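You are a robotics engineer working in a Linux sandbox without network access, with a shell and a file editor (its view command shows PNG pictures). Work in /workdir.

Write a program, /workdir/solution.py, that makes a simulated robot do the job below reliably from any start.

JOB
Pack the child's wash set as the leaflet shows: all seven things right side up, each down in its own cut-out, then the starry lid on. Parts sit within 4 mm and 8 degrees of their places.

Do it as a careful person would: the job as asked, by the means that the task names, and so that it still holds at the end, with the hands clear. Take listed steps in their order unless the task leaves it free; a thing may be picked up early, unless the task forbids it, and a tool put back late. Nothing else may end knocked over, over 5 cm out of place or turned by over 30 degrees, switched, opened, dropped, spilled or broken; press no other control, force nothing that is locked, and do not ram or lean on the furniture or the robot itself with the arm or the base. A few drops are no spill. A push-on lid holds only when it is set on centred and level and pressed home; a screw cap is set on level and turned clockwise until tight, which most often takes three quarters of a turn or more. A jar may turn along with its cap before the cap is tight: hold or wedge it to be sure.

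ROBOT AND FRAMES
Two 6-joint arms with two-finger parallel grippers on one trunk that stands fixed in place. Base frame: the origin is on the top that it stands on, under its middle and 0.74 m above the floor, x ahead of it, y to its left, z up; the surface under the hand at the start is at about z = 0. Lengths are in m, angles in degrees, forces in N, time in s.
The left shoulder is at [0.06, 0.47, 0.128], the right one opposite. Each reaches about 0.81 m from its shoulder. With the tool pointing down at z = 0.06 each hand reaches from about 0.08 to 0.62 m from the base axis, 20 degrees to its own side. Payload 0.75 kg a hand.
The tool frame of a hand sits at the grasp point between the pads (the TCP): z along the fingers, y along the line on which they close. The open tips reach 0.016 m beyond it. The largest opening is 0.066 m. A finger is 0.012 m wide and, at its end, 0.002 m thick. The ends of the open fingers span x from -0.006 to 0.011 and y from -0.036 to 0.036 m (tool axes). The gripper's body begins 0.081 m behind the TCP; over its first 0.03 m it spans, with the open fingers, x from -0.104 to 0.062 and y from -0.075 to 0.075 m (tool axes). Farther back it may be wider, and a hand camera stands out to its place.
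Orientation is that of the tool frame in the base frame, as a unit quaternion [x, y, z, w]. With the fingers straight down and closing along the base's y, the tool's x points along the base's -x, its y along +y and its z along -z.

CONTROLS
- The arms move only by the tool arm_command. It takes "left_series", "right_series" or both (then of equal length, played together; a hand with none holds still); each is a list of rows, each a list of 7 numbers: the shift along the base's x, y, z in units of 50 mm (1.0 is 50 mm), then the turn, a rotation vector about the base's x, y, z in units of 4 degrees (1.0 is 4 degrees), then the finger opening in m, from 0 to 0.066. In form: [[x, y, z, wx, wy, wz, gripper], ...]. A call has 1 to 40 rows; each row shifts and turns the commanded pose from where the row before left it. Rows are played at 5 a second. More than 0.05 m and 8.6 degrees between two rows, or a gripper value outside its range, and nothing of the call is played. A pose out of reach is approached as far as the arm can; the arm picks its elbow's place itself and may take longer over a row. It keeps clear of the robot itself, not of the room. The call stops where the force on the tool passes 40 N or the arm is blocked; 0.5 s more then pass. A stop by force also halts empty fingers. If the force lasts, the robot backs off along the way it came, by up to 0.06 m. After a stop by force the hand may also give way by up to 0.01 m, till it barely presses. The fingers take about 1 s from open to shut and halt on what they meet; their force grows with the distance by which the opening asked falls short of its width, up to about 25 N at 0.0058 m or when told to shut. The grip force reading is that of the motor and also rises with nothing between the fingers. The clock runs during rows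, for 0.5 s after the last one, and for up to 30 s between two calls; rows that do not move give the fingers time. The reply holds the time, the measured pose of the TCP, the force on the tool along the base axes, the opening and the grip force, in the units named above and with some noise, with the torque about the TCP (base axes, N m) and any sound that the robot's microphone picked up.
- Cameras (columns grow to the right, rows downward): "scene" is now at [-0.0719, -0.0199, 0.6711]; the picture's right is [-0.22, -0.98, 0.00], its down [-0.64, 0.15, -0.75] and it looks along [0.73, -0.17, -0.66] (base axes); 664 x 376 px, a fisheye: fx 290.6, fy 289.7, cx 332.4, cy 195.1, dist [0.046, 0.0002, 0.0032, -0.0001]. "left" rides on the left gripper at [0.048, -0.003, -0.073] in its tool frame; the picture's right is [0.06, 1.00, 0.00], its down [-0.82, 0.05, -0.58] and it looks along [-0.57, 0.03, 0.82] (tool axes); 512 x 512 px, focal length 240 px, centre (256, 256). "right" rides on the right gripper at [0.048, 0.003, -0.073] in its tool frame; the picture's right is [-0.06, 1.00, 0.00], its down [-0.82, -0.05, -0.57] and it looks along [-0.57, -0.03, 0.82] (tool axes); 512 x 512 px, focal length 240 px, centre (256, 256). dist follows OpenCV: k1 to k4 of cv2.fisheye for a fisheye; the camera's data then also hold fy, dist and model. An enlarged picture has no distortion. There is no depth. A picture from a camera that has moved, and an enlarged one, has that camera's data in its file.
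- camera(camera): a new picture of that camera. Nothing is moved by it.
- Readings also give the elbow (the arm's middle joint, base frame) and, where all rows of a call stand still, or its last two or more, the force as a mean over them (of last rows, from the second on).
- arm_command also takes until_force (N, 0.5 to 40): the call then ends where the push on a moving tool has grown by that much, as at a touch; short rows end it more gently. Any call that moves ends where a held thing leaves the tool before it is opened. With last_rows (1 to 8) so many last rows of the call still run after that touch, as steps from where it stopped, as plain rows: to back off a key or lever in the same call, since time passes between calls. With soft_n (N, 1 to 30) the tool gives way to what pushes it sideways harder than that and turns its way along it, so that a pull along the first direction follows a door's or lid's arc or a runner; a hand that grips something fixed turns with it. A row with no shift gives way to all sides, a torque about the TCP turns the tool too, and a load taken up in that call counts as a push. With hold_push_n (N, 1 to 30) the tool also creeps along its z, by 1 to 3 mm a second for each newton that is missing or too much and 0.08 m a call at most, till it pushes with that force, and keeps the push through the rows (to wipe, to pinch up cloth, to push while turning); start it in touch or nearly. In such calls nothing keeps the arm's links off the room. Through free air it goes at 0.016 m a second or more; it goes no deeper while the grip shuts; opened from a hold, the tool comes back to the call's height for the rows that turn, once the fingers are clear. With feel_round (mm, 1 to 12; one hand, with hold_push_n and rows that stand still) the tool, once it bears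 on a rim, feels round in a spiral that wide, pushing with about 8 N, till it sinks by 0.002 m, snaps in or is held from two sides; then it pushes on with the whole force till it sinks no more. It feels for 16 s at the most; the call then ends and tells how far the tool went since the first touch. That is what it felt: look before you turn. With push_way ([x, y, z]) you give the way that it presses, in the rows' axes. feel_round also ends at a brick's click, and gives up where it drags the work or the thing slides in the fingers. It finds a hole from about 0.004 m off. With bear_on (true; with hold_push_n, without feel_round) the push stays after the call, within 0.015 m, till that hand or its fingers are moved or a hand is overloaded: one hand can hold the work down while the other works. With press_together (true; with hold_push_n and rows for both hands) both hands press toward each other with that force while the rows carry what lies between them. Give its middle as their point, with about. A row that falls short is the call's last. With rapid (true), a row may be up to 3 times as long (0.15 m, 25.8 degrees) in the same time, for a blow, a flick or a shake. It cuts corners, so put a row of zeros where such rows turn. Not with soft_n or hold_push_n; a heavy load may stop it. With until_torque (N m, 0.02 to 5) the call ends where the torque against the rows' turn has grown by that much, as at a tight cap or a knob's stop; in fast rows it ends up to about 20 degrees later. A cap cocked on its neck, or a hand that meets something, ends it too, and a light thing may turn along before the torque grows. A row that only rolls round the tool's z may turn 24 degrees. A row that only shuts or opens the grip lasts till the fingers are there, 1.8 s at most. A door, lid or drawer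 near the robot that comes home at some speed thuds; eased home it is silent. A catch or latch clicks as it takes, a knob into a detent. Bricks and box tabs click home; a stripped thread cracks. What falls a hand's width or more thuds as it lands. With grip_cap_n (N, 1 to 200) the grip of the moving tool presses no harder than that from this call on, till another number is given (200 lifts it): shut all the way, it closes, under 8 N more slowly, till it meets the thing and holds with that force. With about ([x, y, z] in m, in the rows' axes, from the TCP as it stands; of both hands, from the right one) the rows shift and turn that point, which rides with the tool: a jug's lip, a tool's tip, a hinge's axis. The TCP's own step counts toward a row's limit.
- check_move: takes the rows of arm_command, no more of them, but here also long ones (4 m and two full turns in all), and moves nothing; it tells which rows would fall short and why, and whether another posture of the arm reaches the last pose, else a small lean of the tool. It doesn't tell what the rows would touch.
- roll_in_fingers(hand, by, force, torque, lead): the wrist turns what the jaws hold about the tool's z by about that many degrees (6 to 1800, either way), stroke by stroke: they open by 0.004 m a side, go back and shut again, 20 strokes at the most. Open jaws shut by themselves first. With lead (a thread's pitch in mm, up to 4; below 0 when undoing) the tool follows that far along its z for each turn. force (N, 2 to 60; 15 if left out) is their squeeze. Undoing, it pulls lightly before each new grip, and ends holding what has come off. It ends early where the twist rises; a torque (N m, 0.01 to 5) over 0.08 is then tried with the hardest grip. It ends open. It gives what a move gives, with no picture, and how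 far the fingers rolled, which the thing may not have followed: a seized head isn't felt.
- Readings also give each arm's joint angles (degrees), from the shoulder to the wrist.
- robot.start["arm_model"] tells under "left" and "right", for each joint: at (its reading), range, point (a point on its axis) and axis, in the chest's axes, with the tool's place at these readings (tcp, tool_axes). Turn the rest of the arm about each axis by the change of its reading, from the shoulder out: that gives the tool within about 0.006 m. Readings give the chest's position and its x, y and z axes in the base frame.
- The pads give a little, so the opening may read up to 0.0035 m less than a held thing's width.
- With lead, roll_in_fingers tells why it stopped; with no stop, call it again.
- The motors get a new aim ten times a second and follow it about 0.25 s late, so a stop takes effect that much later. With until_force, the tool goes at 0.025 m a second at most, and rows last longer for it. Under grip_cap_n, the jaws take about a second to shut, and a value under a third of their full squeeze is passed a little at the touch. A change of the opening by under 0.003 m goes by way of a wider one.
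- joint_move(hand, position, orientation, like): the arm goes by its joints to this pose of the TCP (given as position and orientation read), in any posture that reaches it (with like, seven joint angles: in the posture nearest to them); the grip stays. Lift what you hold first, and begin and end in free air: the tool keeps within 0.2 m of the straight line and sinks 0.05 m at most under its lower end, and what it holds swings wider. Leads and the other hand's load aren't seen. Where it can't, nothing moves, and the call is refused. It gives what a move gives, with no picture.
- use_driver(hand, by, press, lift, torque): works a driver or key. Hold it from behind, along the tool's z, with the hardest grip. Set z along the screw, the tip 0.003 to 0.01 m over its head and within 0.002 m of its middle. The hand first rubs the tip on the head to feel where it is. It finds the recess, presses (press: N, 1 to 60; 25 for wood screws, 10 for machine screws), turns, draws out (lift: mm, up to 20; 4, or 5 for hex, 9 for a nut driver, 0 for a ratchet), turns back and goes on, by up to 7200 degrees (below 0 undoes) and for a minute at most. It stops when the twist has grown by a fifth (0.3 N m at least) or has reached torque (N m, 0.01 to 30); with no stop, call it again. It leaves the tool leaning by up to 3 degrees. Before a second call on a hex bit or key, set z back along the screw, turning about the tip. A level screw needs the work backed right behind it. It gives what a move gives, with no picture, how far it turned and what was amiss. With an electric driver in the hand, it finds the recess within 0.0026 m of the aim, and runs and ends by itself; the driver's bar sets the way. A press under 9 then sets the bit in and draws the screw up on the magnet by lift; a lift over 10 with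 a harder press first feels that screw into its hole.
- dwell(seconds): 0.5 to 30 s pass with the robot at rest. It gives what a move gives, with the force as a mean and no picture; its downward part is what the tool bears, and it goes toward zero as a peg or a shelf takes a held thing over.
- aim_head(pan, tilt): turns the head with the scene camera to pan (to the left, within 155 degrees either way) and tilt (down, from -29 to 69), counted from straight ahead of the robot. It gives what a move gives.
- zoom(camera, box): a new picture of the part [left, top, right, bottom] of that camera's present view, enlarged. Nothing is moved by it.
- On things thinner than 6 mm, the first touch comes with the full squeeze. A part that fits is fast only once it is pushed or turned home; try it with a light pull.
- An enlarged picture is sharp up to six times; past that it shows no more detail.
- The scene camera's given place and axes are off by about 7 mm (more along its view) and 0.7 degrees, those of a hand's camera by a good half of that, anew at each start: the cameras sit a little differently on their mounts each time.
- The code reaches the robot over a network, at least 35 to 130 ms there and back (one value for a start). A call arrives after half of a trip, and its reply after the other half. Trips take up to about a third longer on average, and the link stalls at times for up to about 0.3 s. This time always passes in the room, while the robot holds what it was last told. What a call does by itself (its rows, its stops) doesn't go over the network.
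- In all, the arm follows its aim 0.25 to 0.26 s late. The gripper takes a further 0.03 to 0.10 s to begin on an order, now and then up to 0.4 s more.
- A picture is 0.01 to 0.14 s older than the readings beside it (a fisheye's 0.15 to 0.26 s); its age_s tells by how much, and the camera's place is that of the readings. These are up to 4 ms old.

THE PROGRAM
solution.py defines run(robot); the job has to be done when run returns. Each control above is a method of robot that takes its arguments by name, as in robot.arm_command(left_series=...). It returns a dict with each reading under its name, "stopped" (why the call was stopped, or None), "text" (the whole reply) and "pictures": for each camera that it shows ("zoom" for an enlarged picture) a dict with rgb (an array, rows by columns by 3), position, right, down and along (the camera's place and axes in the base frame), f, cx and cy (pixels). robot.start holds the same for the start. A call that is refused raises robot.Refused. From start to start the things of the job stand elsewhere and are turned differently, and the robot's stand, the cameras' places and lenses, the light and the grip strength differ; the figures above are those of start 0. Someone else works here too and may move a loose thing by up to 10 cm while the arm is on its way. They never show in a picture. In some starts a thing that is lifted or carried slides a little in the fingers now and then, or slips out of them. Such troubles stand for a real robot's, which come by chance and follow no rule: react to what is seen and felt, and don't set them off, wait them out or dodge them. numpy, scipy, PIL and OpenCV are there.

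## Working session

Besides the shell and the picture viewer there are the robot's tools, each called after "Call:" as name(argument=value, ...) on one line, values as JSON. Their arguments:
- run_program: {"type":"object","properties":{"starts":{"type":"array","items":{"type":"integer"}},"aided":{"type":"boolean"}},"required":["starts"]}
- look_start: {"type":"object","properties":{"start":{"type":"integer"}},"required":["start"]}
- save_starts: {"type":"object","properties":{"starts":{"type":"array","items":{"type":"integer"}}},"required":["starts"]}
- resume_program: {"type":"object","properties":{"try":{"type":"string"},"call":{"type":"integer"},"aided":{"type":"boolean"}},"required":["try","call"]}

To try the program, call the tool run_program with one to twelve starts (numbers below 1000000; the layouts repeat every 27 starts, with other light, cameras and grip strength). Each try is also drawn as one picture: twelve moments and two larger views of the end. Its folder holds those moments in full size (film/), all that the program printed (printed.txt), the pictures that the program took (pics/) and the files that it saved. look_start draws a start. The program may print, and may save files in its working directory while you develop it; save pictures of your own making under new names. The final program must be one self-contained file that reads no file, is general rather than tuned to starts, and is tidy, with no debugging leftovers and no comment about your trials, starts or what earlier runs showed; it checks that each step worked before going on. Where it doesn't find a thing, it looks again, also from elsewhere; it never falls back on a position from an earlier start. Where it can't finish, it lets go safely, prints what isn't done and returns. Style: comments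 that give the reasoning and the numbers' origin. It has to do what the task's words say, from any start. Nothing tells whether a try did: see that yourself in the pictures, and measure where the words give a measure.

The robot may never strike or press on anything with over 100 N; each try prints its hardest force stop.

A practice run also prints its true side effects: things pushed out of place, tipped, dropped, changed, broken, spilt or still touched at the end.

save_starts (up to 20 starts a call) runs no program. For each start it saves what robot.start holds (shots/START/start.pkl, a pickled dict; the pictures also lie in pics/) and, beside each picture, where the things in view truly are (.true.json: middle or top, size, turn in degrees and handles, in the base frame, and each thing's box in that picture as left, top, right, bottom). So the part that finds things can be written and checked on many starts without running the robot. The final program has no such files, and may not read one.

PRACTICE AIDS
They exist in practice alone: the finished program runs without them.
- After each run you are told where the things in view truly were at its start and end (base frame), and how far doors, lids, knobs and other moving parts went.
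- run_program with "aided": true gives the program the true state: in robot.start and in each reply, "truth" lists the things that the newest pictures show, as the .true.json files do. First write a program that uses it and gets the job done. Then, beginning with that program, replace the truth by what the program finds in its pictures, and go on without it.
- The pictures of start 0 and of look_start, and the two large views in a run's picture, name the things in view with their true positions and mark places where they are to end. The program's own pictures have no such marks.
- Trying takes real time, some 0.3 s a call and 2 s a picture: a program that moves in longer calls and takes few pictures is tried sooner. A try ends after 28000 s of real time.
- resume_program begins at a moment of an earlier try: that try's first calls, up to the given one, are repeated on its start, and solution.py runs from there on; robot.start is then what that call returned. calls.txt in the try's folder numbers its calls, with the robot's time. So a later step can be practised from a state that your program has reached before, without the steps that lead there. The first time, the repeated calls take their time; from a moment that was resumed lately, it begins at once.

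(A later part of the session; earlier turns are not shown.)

```bash
cd /workdir && cat src/00* src/10_geom.py src/11_debug.py src/20_shapes.py src/25_models.py 2>/dev/null
```

```text
from collections import Counter
from contextlib import suppress
from functools import cached_property, lru_cache
from itertools import product

import cv2
import numpy as np
from scipy.spatial.transform import Rotation


class Setback(Exception):
    """A step didn't work out; the text says what was seen or felt."""


# --------------------------------------------------------------------------------------
# Poses: 4 x 4 matrices. Lengths are in mm and angles in degrees throughout.
# --------------------------------------------------------------------------------------

UP = np.array([0, 0, 1.0])


def pose(place=(0, 0, 0), rx=0.0, ry=0.0, rz=0.0):
    """Turned about x, then y, then z, and put at a place."""
    angles = np.radians([rx, ry, rz])
    (ca, cb, cc), (sa, sb, sc) = np.cos(angles), np.sin(angles)
    return np.array([[cc * cb, cc * sb * sa - sc * ca, cc * sb * ca + sc * sa, place[0]],
                     [sc * cb, sc * sb * sa + cc * ca, sc * sb * ca - cc * sa, place[1]],
                     [-sb, cb * sa, cb * ca, place[2]],
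                     [0, 0, 0, 1.0]])


def inverse(T):
    back = np.eye(4)
    back[:3, :3] = T[:3, :3].T
    back[:3, 3] = -T[:3, :3].T @ T[:3, 3]
    return back


def apply(T, points):
    return np.asarray(points) @ T[:3, :3].T + T[:3, 3]


def shifted(T, by):
    moved = T.copy()
    moved[:3, 3] += by
    return moved


def rotation(vector):
    T = np.eye(4)
    T[:3, :3] = cv2.Rodrigues(np.radians(vector))[0]
    return T


def from_step(step):
    """The pose for a step of six numbers: shift, then rotation vector."""
    return shifted(rotation(step[3:6]), step[:3])


def to_step(T):
    return np.r_[T[:3, 3], Rotation.from_matrix(T[:3, :3]).as_rotvec(degrees=True)]


def spread_about(T, spread):
    """The covariance of steps that spread along and about the axes of the pose T."""
    axes = T[:3, :3]
    slopes = np.block([[axes, np.radians(np.cross(T[:3, 3], axes.T)).T], [np.zeros((3, 3)), axes]])
    return slopes @ np.diag(np.square(spread)) @ slopes.T


def yaw_of(T):
    return np.degrees(np.arctan2(T[1, 0], T[0, 0]))


def tilt_of(T):
    return np.degrees(np.arccos(np.clip(T[2, 2], -1, 1)))


def lean_of(tool):
    return 180 - tilt_of(tool)


def wrap(angle):
    return (angle + 180) % 360 - 180


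def unit(v):
    return v / (np.linalg.norm(v, axis=-1, keepdims=True) + 1e-12)


def rectangle(length, width, x=0.0, y=0.0):
    return np.array([[-1, -1], [1, -1], [1, 1], [-1, 1]]) * [length / 2, width / 2] + [x, y]


def circle(diameter, x=0.0, y=0.0, sides=32):
    """A polygon whose flats lie on the circle."""
    a = (np.arange(sides) + 0.5) * 2 * np.pi / sides
    return np.c_[np.cos(a), np.sin(a)] * diameter / 2 / np.cos(np.pi / sides) + [x, y]


def mirrored(half):
    """The outline of which the half with y < 0 is given, from -x to +x."""
    half = np.array(half, float)
    return np.vstack([half, half[::-1] * [1, -1]])


def at_height(outline, z):
    return np.c_[outline, np.full(len(outline), float(z))]


def side_normals(outline):
    """Outward normals of the sides of an anticlockwise outline."""
    along = unit(np.roll(outline, -1, 0) - outline)
    return np.c_[along[:, 1], -along[:, 0]]


def grown(outline, by):
    after = side_normals(outline)
    before = np.roll(after, 1, 0)
    return outline + by * (after + before) / (1 + (after * before).sum(1))[:, None]


def sample_lines(starts, ends, spacing):
    """Points spread over straight lines, their directions, and the line that each is on."""
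    counts = np.maximum(1, (np.linalg.norm(ends - starts, axis=1) / spacing).astype(int))
    line = np.repeat(np.arange(len(starts)), counts)
    part = np.concatenate([(np.arange(n) + 1) / (n + 1) for n in counts])[:, None]
    return starts[line] + (ends - starts)[line] * part, unit(ends - starts)[line], line
import itertools, pickle, time  #DBG
np.set_printoptions(precision=2, suppress=True, linewidth=220)  #DBG
COUNTER = itertools.count(); FITS = []; LOG = []; CLOCK = [0.0]; MOVES = []; LOCATES = []  #DBG
def fmt(x): return '%.2f' % x if isinstance(x, (float, np.floating)) else ' '.join(map(fmt, x)) if isinstance(x, tuple) else '[' + ' '.join('%.1f' % v for v in x) + ']' if isinstance(x, np.ndarray) else str(x)  #DBG
def note(*a): LOG.append('%6.1f ' % CLOCK[0] + fmt(a))  #DBG
def dbg_fit(shape, p, guess, spread, reaches, hidden, start, r, draw):  #DBG
    if getattr(p, 'draw', None) is not None: p.draw.append(draw)  #DBG
    FITS.append(dict(name=shape.name, index=p.index, place=p.place.copy(), gain=p.gain, guess=guess, spread=spread, reaches=reaches, start=start, t=CLOCK[0], cuts=[t.name for t in getattr(shape, 'cut_outs', ())],  #DBG
                     hidden=cv2.imencode('.png', hidden)[1], result=r.place, share=r.share, hits=r.hits, cov=r.covariance, draw=draw))  #DBG
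def dbg_save():  #DBG
    open('log.txt', 'w').write('\n'.join(LOG) + '\n'); pickle.dump((FITS, MOVES, LOCATES), open('fits.pkl', 'wb'))  #DBG


# --------------------------------------------------------------------------------------
# Shapes. Each is known to the cameras by the borders of its own colour. A border is given
# as points, the directions along it, and the directions in which the colour ends.
# --------------------------------------------------------------------------------------

class Solid:
    """An upright convex prism with rounded edges."""

    def __init__(self, outline, low, high, rounding=0.0, glossy=False, spacing=2.5):
        self.outline, self.low, self.high = outline, low, high
        self.rounding, self.glossy = rounding, glossy
        self.corners = np.vstack([at_height(outline, low), at_height(outline, high)])
        core, n = grown(outline, -rounding), len(outline)
        foot, top = at_height(core, low + rounding), at_height(core, high - rounding)
        self.normals = np.vstack([at_height(side_normals(outline), 0), [0, 0, -1], [0, 0, 1]])
        self.offsets = np.r_[(self.normals[:n, :2] * outline).sum(1), -low, high]
        side = np.arange(n)
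        faces = np.c_[np.r_[side, side, side], np.r_[[n] * n, [n + 1] * n, np.roll(side, 1)]]
        self.points, self.along, line = sample_lines(
            np.vstack([foot, top, foot]),
            np.vstack([np.roll(foot, -1, 0), np.roll(top, -1, 0), top]), spacing)
        self.faces = faces[line]

    def silhouette(self, eye):
        """The edges between a face that the eye sees and one that it doesn't.

        A glossy side that is only grazed mirrors the table, so its top edge counts as well.
        """
        lit = unit(eye - self.points)[:, None] @ self.normals[self.faces].transpose(0, 2, 1)
        seen, grazed = lit[:, 0] > 0, lit[:, 0] < 0.25
        on = seen[:, 0] != seen[:, 1]
        if self.glossy:
            on |= seen.all(1) & (grazed[:, 0] != grazed[:, 1])
        points, along = self.points[on], self.along[on]
        out = unit(np.cross(along, points - eye))
        averted = self.normals[self.faces[np.arange(len(on)), lit[:, 0].argmin(1)]][on]
        out *= np.sign((out * averted).sum(1))[:, None]
        return points + self.rounding * out, along, out

    def covers(self, points, eye, margin=0.0):
        """Which of the points lie behind this solid as the eye sees them."""
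        start = points @ self.normals.T - self.offsets - margin
        rate = (eye - points) @ self.normals.T
        cut = -start / np.where(abs(rate) < 1e-9, 1e-9, rate)
        enter = np.where(rate < 0, cut, 0).max(1)
        leave = np.where(rate >= 0, cut, 1).min(1)
        return np.maximum(enter, 0) < np.minimum(leave, 1)


def flat_border(outline, z, spacing, closed=True):
    """The border along a level outline that has the colour on its left."""
    corners = at_height(outline, z)
    count = len(corners) - (not closed)
    points, along, _ = sample_lines(corners[:count], np.roll(corners, -1, 0)[:count], spacing)
    return points, along, np.cross(along, [0, 0, 1.0])


def joined(borders):
    return tuple(np.vstack(column) for column in zip(*borders))


def some(border, keep):
    return tuple(column[keep] for column in border)


def block_round(shape, place, margin):
    """Points that enclose a shape at its place with a margin to all sides."""
    low, high = shape.corners.min(0), shape.corners.max(0)
    outline = rectangle(*shape.size[:2], *(low + high)[:2] / 2)
    corners = apply(place, np.vstack([at_height(outline, 0), at_height(outline, high[2])]))
    return (corners[:, None] + at_height(circle(2 * margin, sides=8), 0)).reshape(-1, 3)


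def lowest(shape, place):
    return apply(place, shape.corners)[:, 2].min()


class Print:
    """An area on a face that lacks the colour. The face is given by a pose with z outward.

    edge: the only part of the outline that borders on the colour, if not all of it does.
    """

    def __init__(self, face, outline, edge=None, spacing=2.5):
        self.corners, self.normal = apply(face, at_height(outline, 0)), face[:3, 2]
        points, along, out = flat_border(outline[::-1] if edge is None else edge, 0, spacing, edge is None)
        self.border = apply(face, points), along @ face[:3, :3].T, out @ face[:3, :3].T

    def faces(self, eye):
        return unit(eye - self.corners[0]) @ self.normal > 0.25


class Thing:
    """A thing made of solids, with its origin under its middle and its length along x.

    The first solid is its coloured body; the others are pale.
    turns: how often in a full turn it fits its place.
    grip: (x, z, width): the fingertips' place on it, and its width there.
    plain: a test, given the eye, for the points of its silhouettes where its colour ends.
    words: points on its top that have a tint of its colour, unlike those opposite them.
    """

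    def __init__(self, name, colour, solids, turns, grip, prints=(), plain=None, words=None):
        self.name, self.colour, self.solids, self.turns = name, colour, solids, turns
        self.grip_x, self.grip_z, self.width = grip
        self.prints, self.plain, self.words = prints, plain, words
        self.corners = np.vstack([solid.corners for solid in solids])
        self.size = np.ptp(self.corners, axis=0)
        self.top = solids[0].high
        self.radius = np.linalg.norm(self.corners[:, :2], axis=1).max()
        low, high = solids[0].corners.min(0), solids[0].corners.max(0)
        self.middle = np.array([(low[0] + high[0]) / 2, 0, self.top / 2])     # of its body

    def turned(self, **angles):
        """Its pose in its own frame after a turn about its middle."""
        return pose(self.middle, **angles) @ pose(-self.middle)

    def borders(self, eye):
        body, found = self.solids[0], []
        for solid in self.solids:
            points, along, out = solid.silhouette(eye)
            keep = self.plain(points, eye) if self.plain else np.ones(len(points), bool)
            others = [other for other in self.solids[1:] if other is not solid]
            if solid is not body:       # a pale part shows where it stands before the body
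                behind = eye + (points + 2 * out - eye) * 3
                keep &= body.covers(behind, eye) & ~body.covers(points, eye, 0.5)
                for other in others:
                    keep &= ~other.covers(behind, eye)
                out = -out
            found.append(some((points, along, out), keep))
        found = joined(found + [area.border for area in self.prints if area.faces(eye)])
        for other in self.solids[1:]:
            found = some(found, ~other.covers(found[0], eye, -0.8))
        return found

    def patches(self, eye):
        """Convex patches, back to front, that make its picture: (corners, coloured)."""
        solids = sorted(self.solids, key=lambda s: -np.linalg.norm(s.corners.mean(0) - eye))
        return ([(solid.corners, solid is self.solids[0]) for solid in solids]
                + [(area.corners, False) for area in self.prints if area.faces(eye)])


class Box:
    """The box: 266 x 201 x 48 with 3 mm walls; its insert lies between 5 and 15 mm up."""

    name, colour, turns, words = 'box', 'teal', 1, None
    FLOOR, INSERT, RIM = 5.0, 15.0, 48.0
    OUTER, INNER = rectangle(266, 201), rectangle(260, 195)

    def __init__(self, cut_outs):
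        self.cut_outs = cut_outs        # thing: outline, for those that are still empty
        self.solids = [Solid(self.OUTER, 0, self.RIM, spacing=5)]
        self.corners, self.top, self.radius = self.solids[0].corners, self.INSERT, 167.0
        self.size = np.ptp(self.corners, axis=0)
        self.lips = {thing: (flat_border(outline, self.INSERT, 3), flat_border(outline, self.FLOOR, 3))
                     for thing, outline in cut_outs.items()}
        self.seam = flat_border(self.INNER[::-1], self.INSERT, 5)
        self.rim = flat_border(self.INNER[::-1], self.RIM, 5)
        self.walls = [Solid(rectangle(*((3, 201) if x else (266, 3)), 131.5 * x, 99 * y), 0, self.RIM, spacing=99)
                      for x, y in ((1, 0), (-1, 0), (0, 1), (0, -1))]

    def borders(self, eye):
        def passes(border, z, outline):
            """Whether the line of sight to each point is inside the outline at that height."""
            points = border[0]
            crossing = points + (eye - points) * (z - points[:, 2:]) / (eye[2] - points[:, 2:])
            outline = outline.astype(np.float32)
            return np.array([cv2.pointPolygonTest(outline, (x, y), True) > 0.7 for x, y, _ in crossing])

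        # A cut-out's teal floor ends at the lip on the near side, at the wall's foot on the far.
        within = [self.seam]
        for thing, outline in self.cut_outs.items():
            lip, foot = self.lips[thing]
            within += [some(lip, passes(lip, self.FLOOR, outline)),
                       some(foot, passes(foot, self.INSERT, outline))]
        within = joined(within)
        return joined([some(within, passes(within, self.RIM, self.INNER)),
                       some(self.rim, passes(self.rim, self.INSERT, grown(self.INNER, -2))),
                       self.solids[0].silhouette(eye)])

    def patches(self, eye):
        patches = [(self.corners, True), (at_height(self.INNER, self.INSERT), False)]
        patches += [(at_height(grown(outline, -2), 10), True) for outline in self.cut_outs.values()]
        for corner, following in zip(self.OUTER, np.roll(self.OUTER, -1, 0)):
            wall = np.array([corner, following])
            patches.append((np.vstack([at_height(wall, self.INSERT), at_height(wall, self.RIM)]), True))
        return patches


class Fingers:
    """The straight edges near the fingertips, in the tool frame, as the hand's camera sees them."""

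    name, colour = 'fingers', 'dark'
    TIP = np.array([2.5, 0.0, 16.0])    # midway between the middles of the two tips

    def __init__(self, opening):
        self.opening = opening

    def section(self, back, side):
        """A finger's corners so far behind its tip: a 10 x 1.8 mm end that widens as a wedge."""
        near, far = 5 + 0.2 * back, -5 - 0.367 * back
        inner, outer = 0.103 * back - 0.13, 1.64 + 0.443 * back
        corners = np.array([[near, inner, -back], [near, outer, -back],
                            [far, outer, -back], [far, inner, -back]])
        return (corners + [0, self.opening / 2, 0]) * [1, side, 1] + self.TIP

    def borders(self, eye):
        lines = []
        for side in (-1, 1):
            tip = self.section(0, side)
            lines += [(self.section(20, side)[1], tip[1], [1, 0, 0]), (tip[0], tip[3], [0, -side, 0]),
                      (tip[3], self.section(35, side)[3], [0, -side, 0])]
        starts, ends, outs = np.array(lines).transpose(1, 0, 2)
        points, along, line = sample_lines(starts, ends, 1.2)
        return points, along, outs[line]


# The set, as measured in close pictures. The tips grip 11 mm up, so that they stay just
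# above the insert when a thing is down in its 10 mm deep cut-out.
ROUND = 24      # a round thing is tried at this many turns


def carton(name, colour, length, width, height):
    """Along one edge of its top runs a band three waves long; each long side has a bar code.

    Below the band, the colour shows only where that side is well in view.
    """
    x = np.linspace(-length / 2, length / 2, 37)[1:-1]
    wave = np.c_[x, -width * (0.361 + 0.052 * np.sin(6 * np.pi * (x / length + 0.5)))]
    prints = [Print(pose((0, 0, height)), rectangle(length, 0.14 * width, 0, -0.43 * width), wave)]
    prints += [Print(pose(rz=end) @ pose((0, -width / 2, 0), rx=90),
                     rectangle(0.293 * length, 0.62 * height, 0.306 * length, 0.49 * height), spacing=1.5)
               for end in (0, 180)]

    def plain(points, eye):
        below_band = (points[:, 2] < height - 2) & (unit(eye)[1] < -0.3)
        return (points[:, 1] > -0.28 * width) | below_band | (unit(eye)[2] < 0.25)

    body = Solid(rectangle(length, width), 0, height, 1.3, glossy=True)
    return Thing(name, colour, [body], 2, (0, 11, width), prints, plain)


def tin(name, colour, diameter, height):
    """A coloured cap, 9 mm deep, on a pale pot."""
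    return Thing(name, colour, [Solid(circle(diameter), height - 9, height, 1.3),
                                Solid(circle(diameter - 2, sides=12), 0, height - 9)],
                 ROUND, (0, 11, diameter), plain=lambda p, eye: p[:, 2] > height - 9.5)


def shampoo():
    """Its cap is as pale as the table, but the label's upper line of words is green."""
    label = Print(pose((0, 0, 26)), rectangle(59.3, 26.7, -9.9))
    words = at_height(np.mgrid[-34:15:1.5, 1:9:1].reshape(2, -1).T, 26)
    return Thing('shampoo', 'green', [Solid(rectangle(76.2, 40, -9.9), 0, 26, 6, glossy=True),
                                      Solid(rectangle(20, 24, 38), 2, 24)],
                 1, (-8, 11, 40), [label], lambda p, eye: (p[:, 0] < 20) | (abs(p[:, 1]) > 14), words)


def boat():
    """Hull, cabin and funnel."""
    return Thing('bath boat', 'red',
                 [Solid(mirrored([(-31, -18), (11, -18), (31, -4)]), 0, 24.5, 2.5, glossy=True),
                  Solid(rectangle(25.7, 22, -11.2), 23, 32, 1.5),
                  Solid(circle(10, -11.2, 0, 12), 32, 39, 1)], 1, (-7, 11, 36))


def starry_lid():
    """A 21 mm deep lid with a round knob. The dots among its stars serve as marks."""
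    dots = [(-128.9, 51.5, 5.4), (-123.1, -89.8, 6.1), (-116.2, -30.6, 7.1), (-103.8, -6.2, 6.7),
            (-92.8, -22.7, 6.9), (-72.7, 83.2, 5.9), (-61.1, -17.3, 7.0), (-39.3, 87.5, 7.1),
            (-24.6, 97.1, 5.7), (-22.9, -44.5, 5.7), (-2.8, -76.6, 6.2), (-1.6, 85.4, 5.1),
            (12.0, -85.0, 6.6), (51.9, 7.3, 5.9), (55.2, 74.4, 6.7), (65.4, -20.1, 7.6),
            (82.9, -55.8, 5.0), (121.8, 99.4, 6.6)]
    return Thing('lid', 'teal', [Solid(rectangle(275, 210), 0, 21, 0.5, spacing=5),
                                 Solid(circle(29, sides=12), 21, 47)], 1, (0, 29, 29),
                 [Print(pose((0, 0, 21)), circle(d, x, y, 8), spacing=5) for x, y, d in dots],
                 lambda p, eye: np.hypot(p[:, 0], p[:, 1]) > 30)


# The leaflet's order: each thing, the middle of its cut-out in the box, and that cut-out's
# outline, which leaves 1.5 mm all round.
STEPS = [(carton('toothbrush carton', 'orange', 160, 22, 22), (-33, 67), rectangle(163, 25)),
         (tin('balm tin', 'pink', 34, 22), (94, 63), circle(37, sides=16)),
         (carton('tooth gel carton', 'blue', 108, 30, 26), (-60, 14), rectangle(111, 33)),
         (shampoo(), (64, 6), mirrored([(-49.5, -21.5), (29.5, -21.5), (29.5, -13.5), (49.5, -13.5)])),
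         (carton('soap carton', 'yellow', 62, 44, 24), (-82, -52), rectangle(65, 47)),
         (tin('cream tin', 'purple', 48, 24), (-3, -52), circle(51, sides=16)),
         (boat(), (77, -55), mirrored([(-32.5, -19.5), (11.5, -19.5), (32.5, -4.8)]))]
THINGS = [thing for thing, _, _ in STEPS]
CUT_OUTS = {thing: outline + middle for thing, middle, outline in STEPS}
LID = starry_lid()
HOMES = {thing: pose((*middle, Box.FLOOR)) for thing, middle, _ in STEPS}
HOMES[LID] = pose((0, 0, Box.RIM - 18))     # its 3 mm top rests on the rim
```

```bash
cd /workdir && cat src/30_vision.py src/35_scene.py
```

```text
# --------------------------------------------------------------------------------------
# Seeing
# --------------------------------------------------------------------------------------

# Hue, its half range, and the usual saturation, once the beige table is made neutral.
COLOURS = {'red': (2, 15, 0.7), 'orange': (28, 14, 0.7), 'yellow': (52, 15, 0.75),
           'green': (120, 45, 0.5), 'teal': (191, 20, 0.62), 'blue': (225, 18, 0.68),
           'purple': (264, 22, 0.58), 'pink': (320, 28, 0.26)}
EDGE_NOISE = 0.8    # px for one point; one alone is good to 0.2, but neighbours err alike


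def camera_pose(data):
    T = np.eye(4)
    u, _, vt = np.linalg.svd(np.array([data['right'], data['down'], data['along']]).T)
    T[:3, :3] = u @ vt
    T[:3, 3] = 1000 * np.asarray(data['position'])
    return T


def white_balance(rgb):
    """Gains that take most of the tint out of the table, the largest pale area in view.

    A quarter of it is left in, lest the table turn pink where it lies in bluish shade.
    """
    pixels = rgb[::4, ::4].reshape(-1, 3).astype(float)
    most = pixels.max(1)
    pale = (pixels.min(1) > 0.5 * most) & (most >= np.percentile(most, 50))
    table = np.median(pixels[pale], 0) + 1 if pale.sum() > 200 else np.ones(3)
    return (table[1] / table) ** 0.75


class Picture:
    """A pinhole picture, the place it was taken from, and what is known to hide parts of it."""

    def __init__(self, data, place, gain):
        self.rgb = data['rgb'].astype(np.float32) * np.float32(gain)
        self.place, self.f = place, data['f']
        self.centre = np.array([data['cx'], data['cy']]) - 0.5
        self.size = np.array(self.rgb.shape[1::-1])
        self.hidden = np.zeros(self.rgb.shape[:2], np.uint8)
        self.hsv = cv2.cvtColor(self.rgb, cv2.COLOR_RGB2HSV)
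        self.maps = {}
        self.index = next(COUNTER); self.gain = gain  #DBG

    def project(self, points):
        local = apply(inverse(self.place), points)
        return local[..., :2] / np.maximum(local[..., 2:], 1.0) * self.f + self.centre

    def on_plane(self, pixels, z):
        rays = np.c_[(np.atleast_2d(pixels) - self.centre) / self.f, np.ones(len(pixels))]
        rays = rays @ self.place[:3, :3].T
        eye = self.place[:3, 3]
        return eye + rays * ((z - eye[2]) / np.minimum(rays[:, 2], -0.05))[:, None]

    def reaches(self, place, rough):
        """How far, in px, the rounds of a fit look for a shape that may be so many mm off a place."""
        first = int(np.clip(rough * self.f / np.linalg.norm((self.place - place)[:3, 3]), 6, 24))
        return first, first, first // 2 + 3, 6, 4, 3, 3

    def colour(self, name):
        """How strongly each pixel has the colour: 0 for none, about 1 for the usual."""
        if name not in self.maps:
            hue, saturation, value = cv2.split(self.hsv)
            if name == 'dark':
                dim, bright = np.log(np.percentile(value, [20, 85]) + [5, 6])
                strength = np.clip((bright - np.log(value + 5)) / (bright - dim), 0, 1) ** 1.5
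            else:
                middle, spread, usual = COLOURS[name]
                near = np.clip(2.5 - 2 * abs(wrap(hue - middle)) / spread, 0, 1)
                chroma = saturation * value / (value + 12)      # black has no hue to trust
                strength = near * np.maximum(chroma - 0.04, 0) / usual
            self.maps[name] = strength.astype(np.float32)
        return self.maps[name]

    def cover(self, points, margin=3):
        """A mask of the convex body with these corners."""
        mask = np.zeros_like(self.hidden)
        hull = cv2.convexHull(np.clip(self.project(points), -9000, 9000).astype(np.int32))
        cv2.fillConvexPoly(mask, hull, 1)
        if margin:
            cv2.polylines(mask, [hull], True, 1, 2 * margin)
        return mask

    def mask(self, placed, margin=3):
        """A mask of shapes at their places, given as (shape, place)."""
        mask = np.zeros_like(self.hidden)
        for shape, place in placed:
            for solid in shape.solids:
                mask |= self.cover(apply(place, solid.corners), margin)
        return mask


def pick_pixels(image, pixels, outside=0.0):
    pixels = pixels.astype(np.float32)
    return cv2.remap(image, pixels[..., 0], pixels[..., 1], cv2.INTER_LINEAR,
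                     borderMode=cv2.BORDER_CONSTANT, borderValue=outside)


def find_borders(picture, colour, pixels, normals, reach):
    """Looks along each normal for the end of the colour: (offsets in px, which were found)."""
    width = int(np.clip(reach, 4, 12))                  # of the two windows, in half pixels
    offsets = np.arange(-2 * reach - width - 5, 2 * reach + width + 6) / 2
    lines = pixels[:, None] + offsets[:, None] * normals[:, None]
    aside = normals[:, None, ::-1] * [1, -1]
    strength = sum(pick_pixels(picture.colour(colour), lines + k * aside) for k in (-1, 0, 1)) / 3
    total = np.cumsum(strength, 1)
    at = np.arange(width + 5, len(offsets) - width - 5)
    inside = (total[:, at - 2] - total[:, at - 2 - width]) / width
    outside = (total[:, at + 1 + width] - total[:, at + 1]) / width
    step = (inside - outside) / (inside + 0.25)         # relative, as glare pales the colour
    best = np.argmax(step - 0.2 * abs(offsets[at]) / reach, 1)
    rows = np.arange(len(best))
    found = step[rows, best] > 0.4
    # The colour's strength isn't linear in the pixels, so the fine place comes from the
    # steepest change between the two sides' own colours.
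    near = at[best][:, None] + np.arange(-5, 6)
    rgb = sum(pick_pixels(picture.rgb, lines[rows[:, None], near] + k * aside) for k in (-1, 0, 1))
    change = rgb[:, -2] - rgb[:, 1]
    slope = ((rgb[:, 2:] - rgb[:, :-2]) * change[:, None]).sum(2)
    peak = slope.max(1)
    found &= peak > 0.3 * (change ** 2).sum(1)          # the rim of a glare is soft
    weight = np.maximum(slope - 0.4 * peak[:, None], 0) + 1e-6
    return (weight * offsets[near[:, 1:-1]]).sum(1) / weight.sum(1), found


class Fit:
    """A fitted pose, its uncertainty in its own axes, and how well the picture bears it out."""

    def __init__(self, place, covariance, hits, share):
        self.place, self.covariance, self.hits, self.share = place, covariance, hits, share
        self.score = 0.0        # of the match that it came from


def fit(shape, picture, guess, spread, reaches=(10, 6, 4, 3, 3), hidden=None, start=None):
    """Moves a shape till its borders lie on the picture's. spread: how far off the guess may be."""
    hidden = picture.hidden if hidden is None else picture.hidden | hidden
    stiffness = np.zeros((7, 7))
    spread = np.asarray(spread, float)
    stiffness[:6, :6] = np.linalg.inv(spread) if spread.ndim == 2 else np.diag(spread ** -2)
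    stiffness[6, 6] = 0.3 ** -2         # the seventh unknown: px by which the colour spreads
    place, bloom = guess if start is None else start, 0.0
    for reach in reaches:
        view = inverse(picture.place) @ place
        points, along, out = shape.borders(inverse(view)[:3, 3])
        pixels = picture.project(apply(place, points))
        normals = unit(picture.project(apply(place, points + 0.1 * along)) - pixels)[:, ::-1] * [1, -1]
        outward = picture.project(apply(place, points + 0.1 * out)) - pixels
        normals *= np.sign((normals * outward).sum(1))[:, None]
        shown = ((pixels > 6) & (pixels < picture.size - 7)).all(1) & (apply(view, points)[:, 2] > 15)
        shown[shown] = hidden[tuple(pixels[shown].round().astype(int).T[::-1])] == 0
        if shown.sum() < 8:
            return Fit(guess, np.linalg.inv(stiffness)[:6, :6], 0, 0.0)
        points, pixels, normals = points[shown], pixels[shown], normals[shown]
        offsets, found = find_borders(picture, shape.colour, pixels, normals, reach)
        seen = pixels + offsets[:, None] * normals
        for scale in (reach / 2, reach / 3, reach / 5):
            view = inverse(picture.place) @ place
            local = apply(view, points)
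            flat = local[:, :2] / local[:, 2:]
            miss = ((seen - flat * picture.f - picture.centre) * normals).sum(1) - bloom
            pull = (np.c_[normals, -(normals * flat).sum(1)] * picture.f / local[:, 2:]) @ view[:3, :3]
            slopes = np.c_[pull, np.radians(np.cross(points, pull)), np.ones(len(pull))]
            weight = found / (1 + (miss / scale) ** 2) ** 2 / max(EDGE_NOISE, scale) ** 2
            information = slopes.T @ (slopes * weight[:, None]) + stiffness
            strain = np.r_[to_step(inverse(guess) @ place), bloom]
            step = np.linalg.solve(information, slopes.T @ (weight * miss) - stiffness @ strain)
            place, bloom = place @ from_step(step), bloom + step[6]
    hits = found & (abs(miss - slopes @ step) < np.maximum(1.0, 0.3 * picture.f / local[:, 2]))
    result = Fit(place, np.linalg.inv(information)[:6, :6], int(hits.sum()), hits.mean())
    dbg_fit(shape, picture, guess, spread, reaches, hidden, start, result, (pixels, seen, found, hits, bloom, miss - slopes @ step, points))  #DBG
    return result


def match(shape, picture, near, reach, yaws, hidden=None):
    """Slides and turns a shape over a level plane: [(score up to 1, pose)], one for each yaw.

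    near gives its height and lie. The picture is first redrawn as seen from straight above,
    so that one template serves for every place.
    """
    cell = max(1.5, shape.radius / 55)
    middle = apply(near, shape.corners.mean(0))
    level, eye = apply(near, [0, 0, shape.top])[2], picture.place[:3, 3]
    half = int((shape.radius + 35) / cell)
    span = np.arange(-half - int(reach / cell), half + int(reach / cell) + 1) * cell
    grid = np.stack(np.broadcast_arrays(middle[0] + span, middle[1] + span[:, None], level), -1)
    known = 1 - (picture.hidden if hidden is None else picture.hidden | hidden)
    above = pick_pixels(known * np.clip(picture.colour(shape.colour) * 5 - 1.6, -1, 1), picture.project(grid))
    known = pick_pixels(known, picture.project(grid))
    results = []
    for yaw in yaws:
        place = pose(middle, rz=yaw) @ shifted(near, -middle)
        coloured, body = np.zeros((2, 2 * half + 1, 2 * half + 1), np.uint8)
        for corners, has_colour in shape.patches(apply(inverse(place), eye)):
            rays = apply(place, corners) - eye
            flat = (eye + rays * (level - eye[2]) / rays[:, 2:] - middle)[:, :2] / cell + half
            hull = cv2.convexHull((flat * 16).astype(np.int32))
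            cv2.fillConvexPoly(coloured, hull, int(has_colour), shift=4)
            cv2.fillConvexPoly(body, hull, 1, shift=4)
        bare = cv2.dilate(body, np.ones((7, 7), np.uint8)) - coloured
        template = np.float32(coloured / max(coloured.sum(), 1) - bare / bare.sum()) / 2
        _, score, _, at = cv2.minMaxLoc(cv2.matchTemplate(above, template, cv2.TM_CCORR))
        shown = (abs(template) * known[at[1]:, at[0]:][:len(body), :len(body)]).sum()
        results.append((score / max(shown, 0.4), shifted(place, [span[at[0] + half], span[at[1] + half], 0])))
    return results


def merit(shape, picture, found):
    """Borders found less borders missed. A tie goes to the upright, and a label's words count."""
    value = found.hits * (2 - 1 / max(found.share, 0.01)) + 4 * found.place[2, 2]
    if shape.words is not None and apply(inverse(found.place), picture.place[:3, 3])[2] > shape.top + 10:
        both = [apply(T, shape.words) for T in (found.place, found.place @ shape.turned(rz=180))]
        tints = np.log(pick_pixels(picture.rgb, picture.project(both)).mean(1) + 1) @ [-0.5, 1, -0.5]
        value += np.clip(600 * (tints[0] - tints[1]), -40, 40)
    return value


def best_fit(shape, picture, fits):
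    return max(filter(None, fits), key=lambda found: merit(shape, picture, found), default=None)


def in_base_axes(place, spread):
    """A spread along and about the base's axes, for a shape at that place."""
    return spread_about(shifted(inverse(place), -inverse(place)[:3, 3]), spread)


def right_way(thing, picture, found, spread, hidden=None, tumbled=False):
    """A silhouette hardly tells a thing's ends or faces apart, so its other ways are tried."""
    ends = (0,) if thing.turns == ROUND else (0, 180)
    rolls = (0, 90, 180, 270) if tumbled and thing is not LID else (0,)
    best, most = found, merit(thing, picture, found) + 4
    for turn in [thing.turned(rx=roll, rz=end) for roll in rolls for end in ends][1:]:
        guess = found.place @ turn
        other = fit(thing, picture, guess, in_base_axes(guess, spread), picture.reaches(guess, 6), hidden)
        other.score = found.score
        if other.hits and merit(thing, picture, other) > most:
            best, most = other, merit(thing, picture, other)
    return best


def attitudes(thing):
    """The ways in which a thing that has fallen may be tipped, some 20 degrees apart."""
    if thing is LID:
        return [thing.turned(rx=a, ry=b) for a in (0, -12, 12) for b in (0, -10, 10)]
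    pitches = (0,) if thing.turns == ROUND else (0, -18, 18) if thing.size[0] > 120 else np.linspace(-90, 90, 9)
    rolls = np.arange(0, 181 if thing.turns == ROUND else 360, 22.5)
    return [thing.turned(rx=roll, ry=pitch) for roll in rolls for pitch in pitches]


def locate(shape, picture, near, reach, yaws, spread, hidden=None, heights=(0,), rough=3, tumbled=False):
    """Matches a shape within reach of a place and fits it there. None if it isn't there.

    rough: mm by which the match may be off, which sets how far the fit looks at first.
    tumbled: it may lie in any attitude.
    """
    matches = []
    for turn in attitudes(shape) if tumbled else [np.eye(4)]:
        found = sorted(((score, start, z) for z in heights for score, start in
                        match(shape, picture, shifted(near, [0, 0, z]) @ turn, reach, yaws, hidden)),
                       key=lambda found: -found[0])
        matches += found[:1 if tumbled else 4]
    LOCATES.append(dict(name=shape.name, index=picture.index, place=picture.place.copy(), gain=picture.gain, t=CLOCK[0], near=near, reach=reach, yaws=list(yaws), spread=spread, heights=heights, rough=rough, tumbled=tumbled, cuts=[t.name for t in getattr(shape, 'cut_outs', ())], hidden=cv2.imencode('.png', picture.hidden if hidden is None else picture.hidden | hidden)[1]))  #DBG
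    fits = []
    # Most things come to rest on a face, so such attitudes get a head start.
    for score, start, z in sorted(matches, key=lambda found: -found[0] - 0.2 * abs(found[1][2, :3]).max() ** 8)[:24]:
        if score < 0.3:
            continue
        guess = shifted(start, [0, 0, -z])
        found = fit(shape, picture, guess, in_base_axes(guess, spread), picture.reaches(near, rough), hidden, start)
        found.score = score
        if found.hits >= 10:
            fits.append(found)
        if found.share > 0.8 and not tumbled:
            break
    best = best_fit(shape, picture, fits)
    if best and isinstance(shape, Thing):
        best = right_way(shape, picture, best, spread, hidden, tumbled)
    return best if best and best.share > 0.4 else None


# --------------------------------------------------------------------------------------
# The table as the head sees it
# --------------------------------------------------------------------------------------

ON_TABLE = [10, 10, 1.5, 0.5, 0.5, 6]   # spread of a guess for a thing that lies flat
ANYHOW = [8, 8, 12, 12, 12, 8]          # and for one that may lie on or against others


class Head:
    """The scene camera. Its place is given only to 7 mm and 0.7 degrees, and is corrected."""

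    AIMS = [(5, 55), (25, 50), (-15, 50), (5, 66)]      # the first shows the whole table

    def __init__(self, robot):
        self.robot, self.lens = robot, robot.start['pictures']['scene']
        self.correction, self.gain, self.aim, self.given = np.eye(4), None, None, None

    def turn_to(self, aim):
        if aim != self.aim:
            self.robot.aim_head(pan=aim[0], tilt=aim[1])
            self.aim = aim
            self.given = camera_pose(self.robot.camera(camera='scene')['pictures']['scene'])
            next(COUNTER)  #DBG

    def look(self, points):
        """An enlarged, undistorted picture that takes in these points."""
        local = apply(inverse(self.given @ self.correction), points)
        angle = np.arctan2(np.linalg.norm(local[:, :2], axis=1), local[:, 2])[:, None]
        bent = angle * (1 + self.lens['dist'][0] * angle ** 2)
        pixels = unit(local[:, :2]) * bent * self.lens['f'] + [self.lens['cx'], self.lens['cy']]
        box = square_about(pixels, 60, self.lens['rgb'].shape[1::-1])
        data = self.robot.zoom(camera='scene', box=box)['pictures']['zoom']
        if self.gain is None:
            self.gain = white_balance(data['rgb'])
        return Picture(data, self.given @ self.correction, self.gain)


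def square_about(pixels, least, size):
    """A square box round these pixels that stays within a picture of that size."""
    low, high = np.clip(pixels.min(0), 0, size), np.clip(pixels.max(0), 0, size)
    side = np.clip((high - low).max() * 1.04, least, min(size))
    corner = np.clip((low + high - side) / 2, 0, np.subtract(size, side))
    return [int(v) for v in (*corner, *(corner + side))]


def levelled(place, z=0.0):
    return pose((place[0, 3], place[1, 3], z), rz=yaw_of(place))


def on_board(points):
    """From the leaflet's own (rightward, upward) to its frame: it leans back by 27 degrees."""
    right, up = np.asarray(points, float).T
    return np.c_[up * np.sin(np.radians(27)), -right, up * np.cos(np.radians(27))]


BOARD = on_board([(-210, 0), (210, 0), (210, 297), (-210, 297)])        # an A3 sheet


def find_leaflet(picture):
    """The middle of the leaflet's foot, found by the three teal lids in its bottom row."""
    lids = [np.array(outline, float) for outline in (
        [(-186, 37), (-127, 26), (-116, 63), (-175, 75)], [(-74, 33), (7, 17), (25, 73), (-58, 91)],
        [(82, 15), (171, 15), (171, 84), (82, 84)])]
    inside, outside = (on_board(np.vstack([flat_border(grown(lid, by), 0, 14)[0][:, :2]
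                                           for lid in lids for by in rings]))
                       for rings in ((-3, -11), (3, 9)))
    teal = np.clip(picture.colour('teal') * 3 - 0.8, 0, 1)
    best = np.array([560.0, 0, 0])
    for reach, steps in (((200, 280, 24), (29, 41, 9)), ((14, 14, 6), (9, 9, 9))):
        x, y, yaws = (np.linspace(b - r, b + r, n) for b, r, n in zip(best, reach, steps))
        places = at_height(np.stack(np.meshgrid(x, y), -1).reshape(-1, 2), 0)[:, None]
        scores = np.array([
            sum(sign * pick_pixels(teal, picture.project(places + apply(pose(rz=yaw), marks))).mean(1)
                for sign, marks in ((1, inside), (-1, outside))) for yaw in yaws])
        turn, at = np.unravel_index(scores.argmax(), scores.shape)
        best = np.r_[places[at, 0, :2], yaws[turn]]
    note('leaflet', best, scores.max())  #DBG
    return pose((*best[:2], 0), rz=best[2]) if scores.max() > 0.55 else None


def find_edge(picture, start, way, length):
    """How far from the base, along way, the pale table ends. start: a line across the way."""
    steps = np.arange(0, length, 3.0)
    points = np.linspace(*start, 25)[:, None] + np.outer(steps, way)
    value = np.log(pick_pixels(picture.hsv[..., 2], picture.project(points), np.nan) + 10)
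    drop = np.median(np.nan_to_num(value[:, :-6] - value[:, 6:]), 0)
    first = np.argmax(drop > 0.7 * drop.max())
    return (points[0, first + 5] @ way) if drop.max() > 0.1 else None


def all_yaws(thing):
    """Turns so close that its ends are at most 7 mm from the nearest."""
    return np.arange(0, 360, np.clip(800 / thing.radius, 5, 15))


def locate_tumbled(thing, picture, middle, reach, hidden):
    """Finds a thing in any attitude, with its middle near a point."""
    return locate(thing, picture, pose(middle - thing.middle), reach, all_yaws(thing), ANYHOW, hidden,
                  rough=12 if thing is LID else 4, tumbled=True)


class Table:
    """Where everything stands, as last seen."""

    HALVES = [at_height(rectangle(720, 640, 370, y), 0) for y in (290, -230)]

    def __init__(self, robot):
        self.head = Head(robot)
        self.places, self.packed = {}, {}      # poses on the table, and poses in the box
        self.astray = set()         # things that may have fallen, and so may lie anyhow
        self.box, self.box_place, self.leaflet = Box(CUT_OUTS), None, None
        self.edges = {}

    def set_packed(self, thing, home):
        """home: its pose in the box, or None if it isn't packed after all."""
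        if home is None:
            self.places[thing] = self.box_place @ self.packed.pop(thing)
            self.astray.add(thing)
        else:
            self.packed[thing] = home
            del self.places[thing]
        self.box = Box({other: outline for other, outline in CUT_OUTS.items() if other not in self.packed})

    def contents(self, box_place):
        return [(thing, box_place @ home) for thing, home in self.packed.items()]

    def over_box(self, point, margin=0):
        return (abs(apply(inverse(self.box_place), point)[:2]) < Box.OUTER[2] + margin).all()

    def walls_before(self, picture, point):
        """A mask of those walls of the box that stand between the camera and a point."""
        mask = np.zeros_like(picture.hidden)
        eye, point = apply(inverse(self.box_place), [picture.place[:3, 3], point])
        for wall in self.box.walls:
            middle = wall.corners.mean(0) * [1, 1, 0]
            if ((eye - middle) @ middle) * ((point - middle) @ middle) < 0:
                mask |= picture.cover(apply(self.box_place, wall.corners), 2)
        return mask

    def record(self, thing, place):
        """A camera tells depth least well, but nothing lies under the table or the box's floor."""
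        floor = Box.FLOOR if thing is not LID and self.over_box(apply(place, thing.middle)) else 0
        self.places[thing] = shifted(place, [0, 0, max(floor - lowest(thing, place), 0)])

    def survey(self, arms, wanted=None):
        """Looks for the box and all that is loose, from more aims till the wanted thing is seen."""
        loose = [thing for thing in [LID] + THINGS
                 if thing not in self.packed and all(arm.held is not thing for arm in arms)]
        for aim in Head.AIMS:
            self.head.turn_to(aim)
            pictures = [self.head.look(half) for half in self.HALVES]
            for picture in pictures:
                for arm in arms:
                    picture.hidden |= arm.mask(picture)
            if LID in loose and LID in self.astray and self.find(LID, pictures, self.head.look):
                loose.remove(LID)       # it comes first, as it may hide the box
            if not self.find_box(pictures) and (LID in loose or LID not in self.astray):
                continue
            loose = [thing for thing in loose if not self.find(thing, pictures, self.head.look)]
            if wanted not in loose:
                return True
            self.astray.add(wanted)
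        if self.box_place is None:
            raise Setback("I can't see the box")
        return False

    def find_box(self, pictures):
        if self.box_place is None:
            return self.find_fixtures(pictures)
        if LID in self.places and self.over_box(self.places[LID][:3, 3]):
            return True         # too little of it shows for a search
        found = self.search(self.box, pictures)
        if found:
            self.box_place = levelled(found.place)
        return bool(found)

    def find_fixtures(self, pictures):
        """The first sight of the box, which levels the camera, the leaflet and the table's edges."""
        left, right = pictures
        self.leaflet = find_leaflet(right)
        found = self.search(self.box, pictures)
        if not found:
            return False
        self.box_place = levelled(found.place)
        move = self.box_place @ inverse(found.place)
        self.head.correction = inverse(self.head.given) @ move @ self.head.given
        for picture in pictures:
            picture.place = move @ picture.place
        self.leaflet = find_leaflet(right)
        if self.leaflet is None:
            self.leaflet = find_leaflet(left)
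        self.edges = {'left': find_edge(left, ([400, 440, 0], [700, 440, 0]), [0, 1, 0], 400),
                      'far': find_edge(left, ([660, 380, 0], [660, 520, 0]), [1, 0, 0], 300),
                      'right': find_edge(right, ([450, -440, 0], [720, -440, 0]), [0, -1, 0], 300)}
        note('edges', self.edges, 'correction', to_step(self.head.correction))  #DBG
        return True

    def find(self, thing, pictures, look_closer):
        found = self.search(thing, pictures, look_closer)
        if found:
            self.record(thing, found.place)
        return bool(found)

    def search(self, shape, pictures, look_closer=None):
        """The best fit of a shape at any of the largest patches of its colour."""
        astray, fits, tried = shape in self.astray, [], []
        for picture in pictures:
            hidden = picture.hidden.copy()
            if self.leaflet is not None:
                hidden |= picture.cover(apply(self.leaflet, BOARD), 0)
            if shape is LID and not astray:
                hidden |= picture.mask([(self.box, self.box_place)], 1)
            elif shape is self.box and LID in self.places:
                hidden |= picture.mask([(LID, self.places[LID])], 1)
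            patches = (picture.colour(shape.colour) > 0.4) & (hidden == 0)
            _, _, stats, middles = cv2.connectedComponentsWithStats(patches.astype(np.uint8))
            middles = picture.on_plane(middles[1:], shape.top)
            area = stats[1:, 4] * (np.linalg.norm(middles - picture.place[:3, 3], axis=1) / picture.f) ** 2
            area *= (middles[:, 1] > -560) & (middles[:, 0] > -80) & (middles[:, 0] < 820)
            for patch in np.argsort(-area)[:2]:
                middle = middles[patch]
                if area[patch] < (0.03 if astray else 0.1) * shape.size[0] * shape.size[1]:
                    break
                if not astray:
                    fits.append(self.identify(shape, picture, middle, hidden))
                elif all(np.linalg.norm(middle - other) > shape.radius for other in tried):
                    tried.append(middle)
                    fits.append(self.identify_astray(shape, look_closer, middle))
                    if fits[-1] and fits[-1].share > 0.8:
                        break
        best = max(filter(None, fits), key=lambda found: found.score * found.share, default=None)
        note('search', shape.name, *((best.score, best.share, best.hits, apply(best.place, getattr(shape, 'middle', [0, 0, 0])), yaw_of(best.place), 'tilt', tilt_of(best.place)) if best else ()))  #DBG
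        return best

    def identify(self, shape, picture, middle, hidden):
        """A shape that stands on the table, with a patch of its colour about that middle."""
        near = pose((*middle[:2], 0))
        if shape is self.box and self.box_place is None:
            return locate(shape, picture, near, 190, range(0, 360, 4), [10, 10, 15, 2, 2, 6], hidden)
        if shape is self.box:       # once it is full, it looks the same either way round
            return locate(shape, picture, near, 190, yaw_of(self.box_place) + np.arange(-60, 61, 4), ON_TABLE, hidden)
        if shape is LID:
            return locate(shape, picture, near, 190, range(0, 180, 4), ON_TABLE, hidden)
        return locate(shape, picture, near, shape.radius, [0] if shape.turns == ROUND else all_yaws(shape),
                      ON_TABLE, hidden | self.walls_before(picture, middle))

    def identify_astray(self, thing, look_closer, middle):
        """From a closer picture: as ever if it plainly stands on the table, else in any attitude."""
        reach = 150 if thing is LID else max(thing.radius / 2, 25)
        picture = look_closer(middle + at_height(circle(2 * thing.radius + 2 * reach, sides=8), 0))
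        hidden = picture.hidden if thing is LID else self.walls_before(picture, middle)
        flat = None if self.over_box(middle, -10) else self.identify(thing, picture, middle, hidden)
        if flat and flat.share > 0.8:
            return right_way(thing, picture, flat, ON_TABLE, hidden, tumbled=True)
        return best_fit(thing, picture, [flat, locate_tumbled(thing, picture, middle, reach, hidden)])
```

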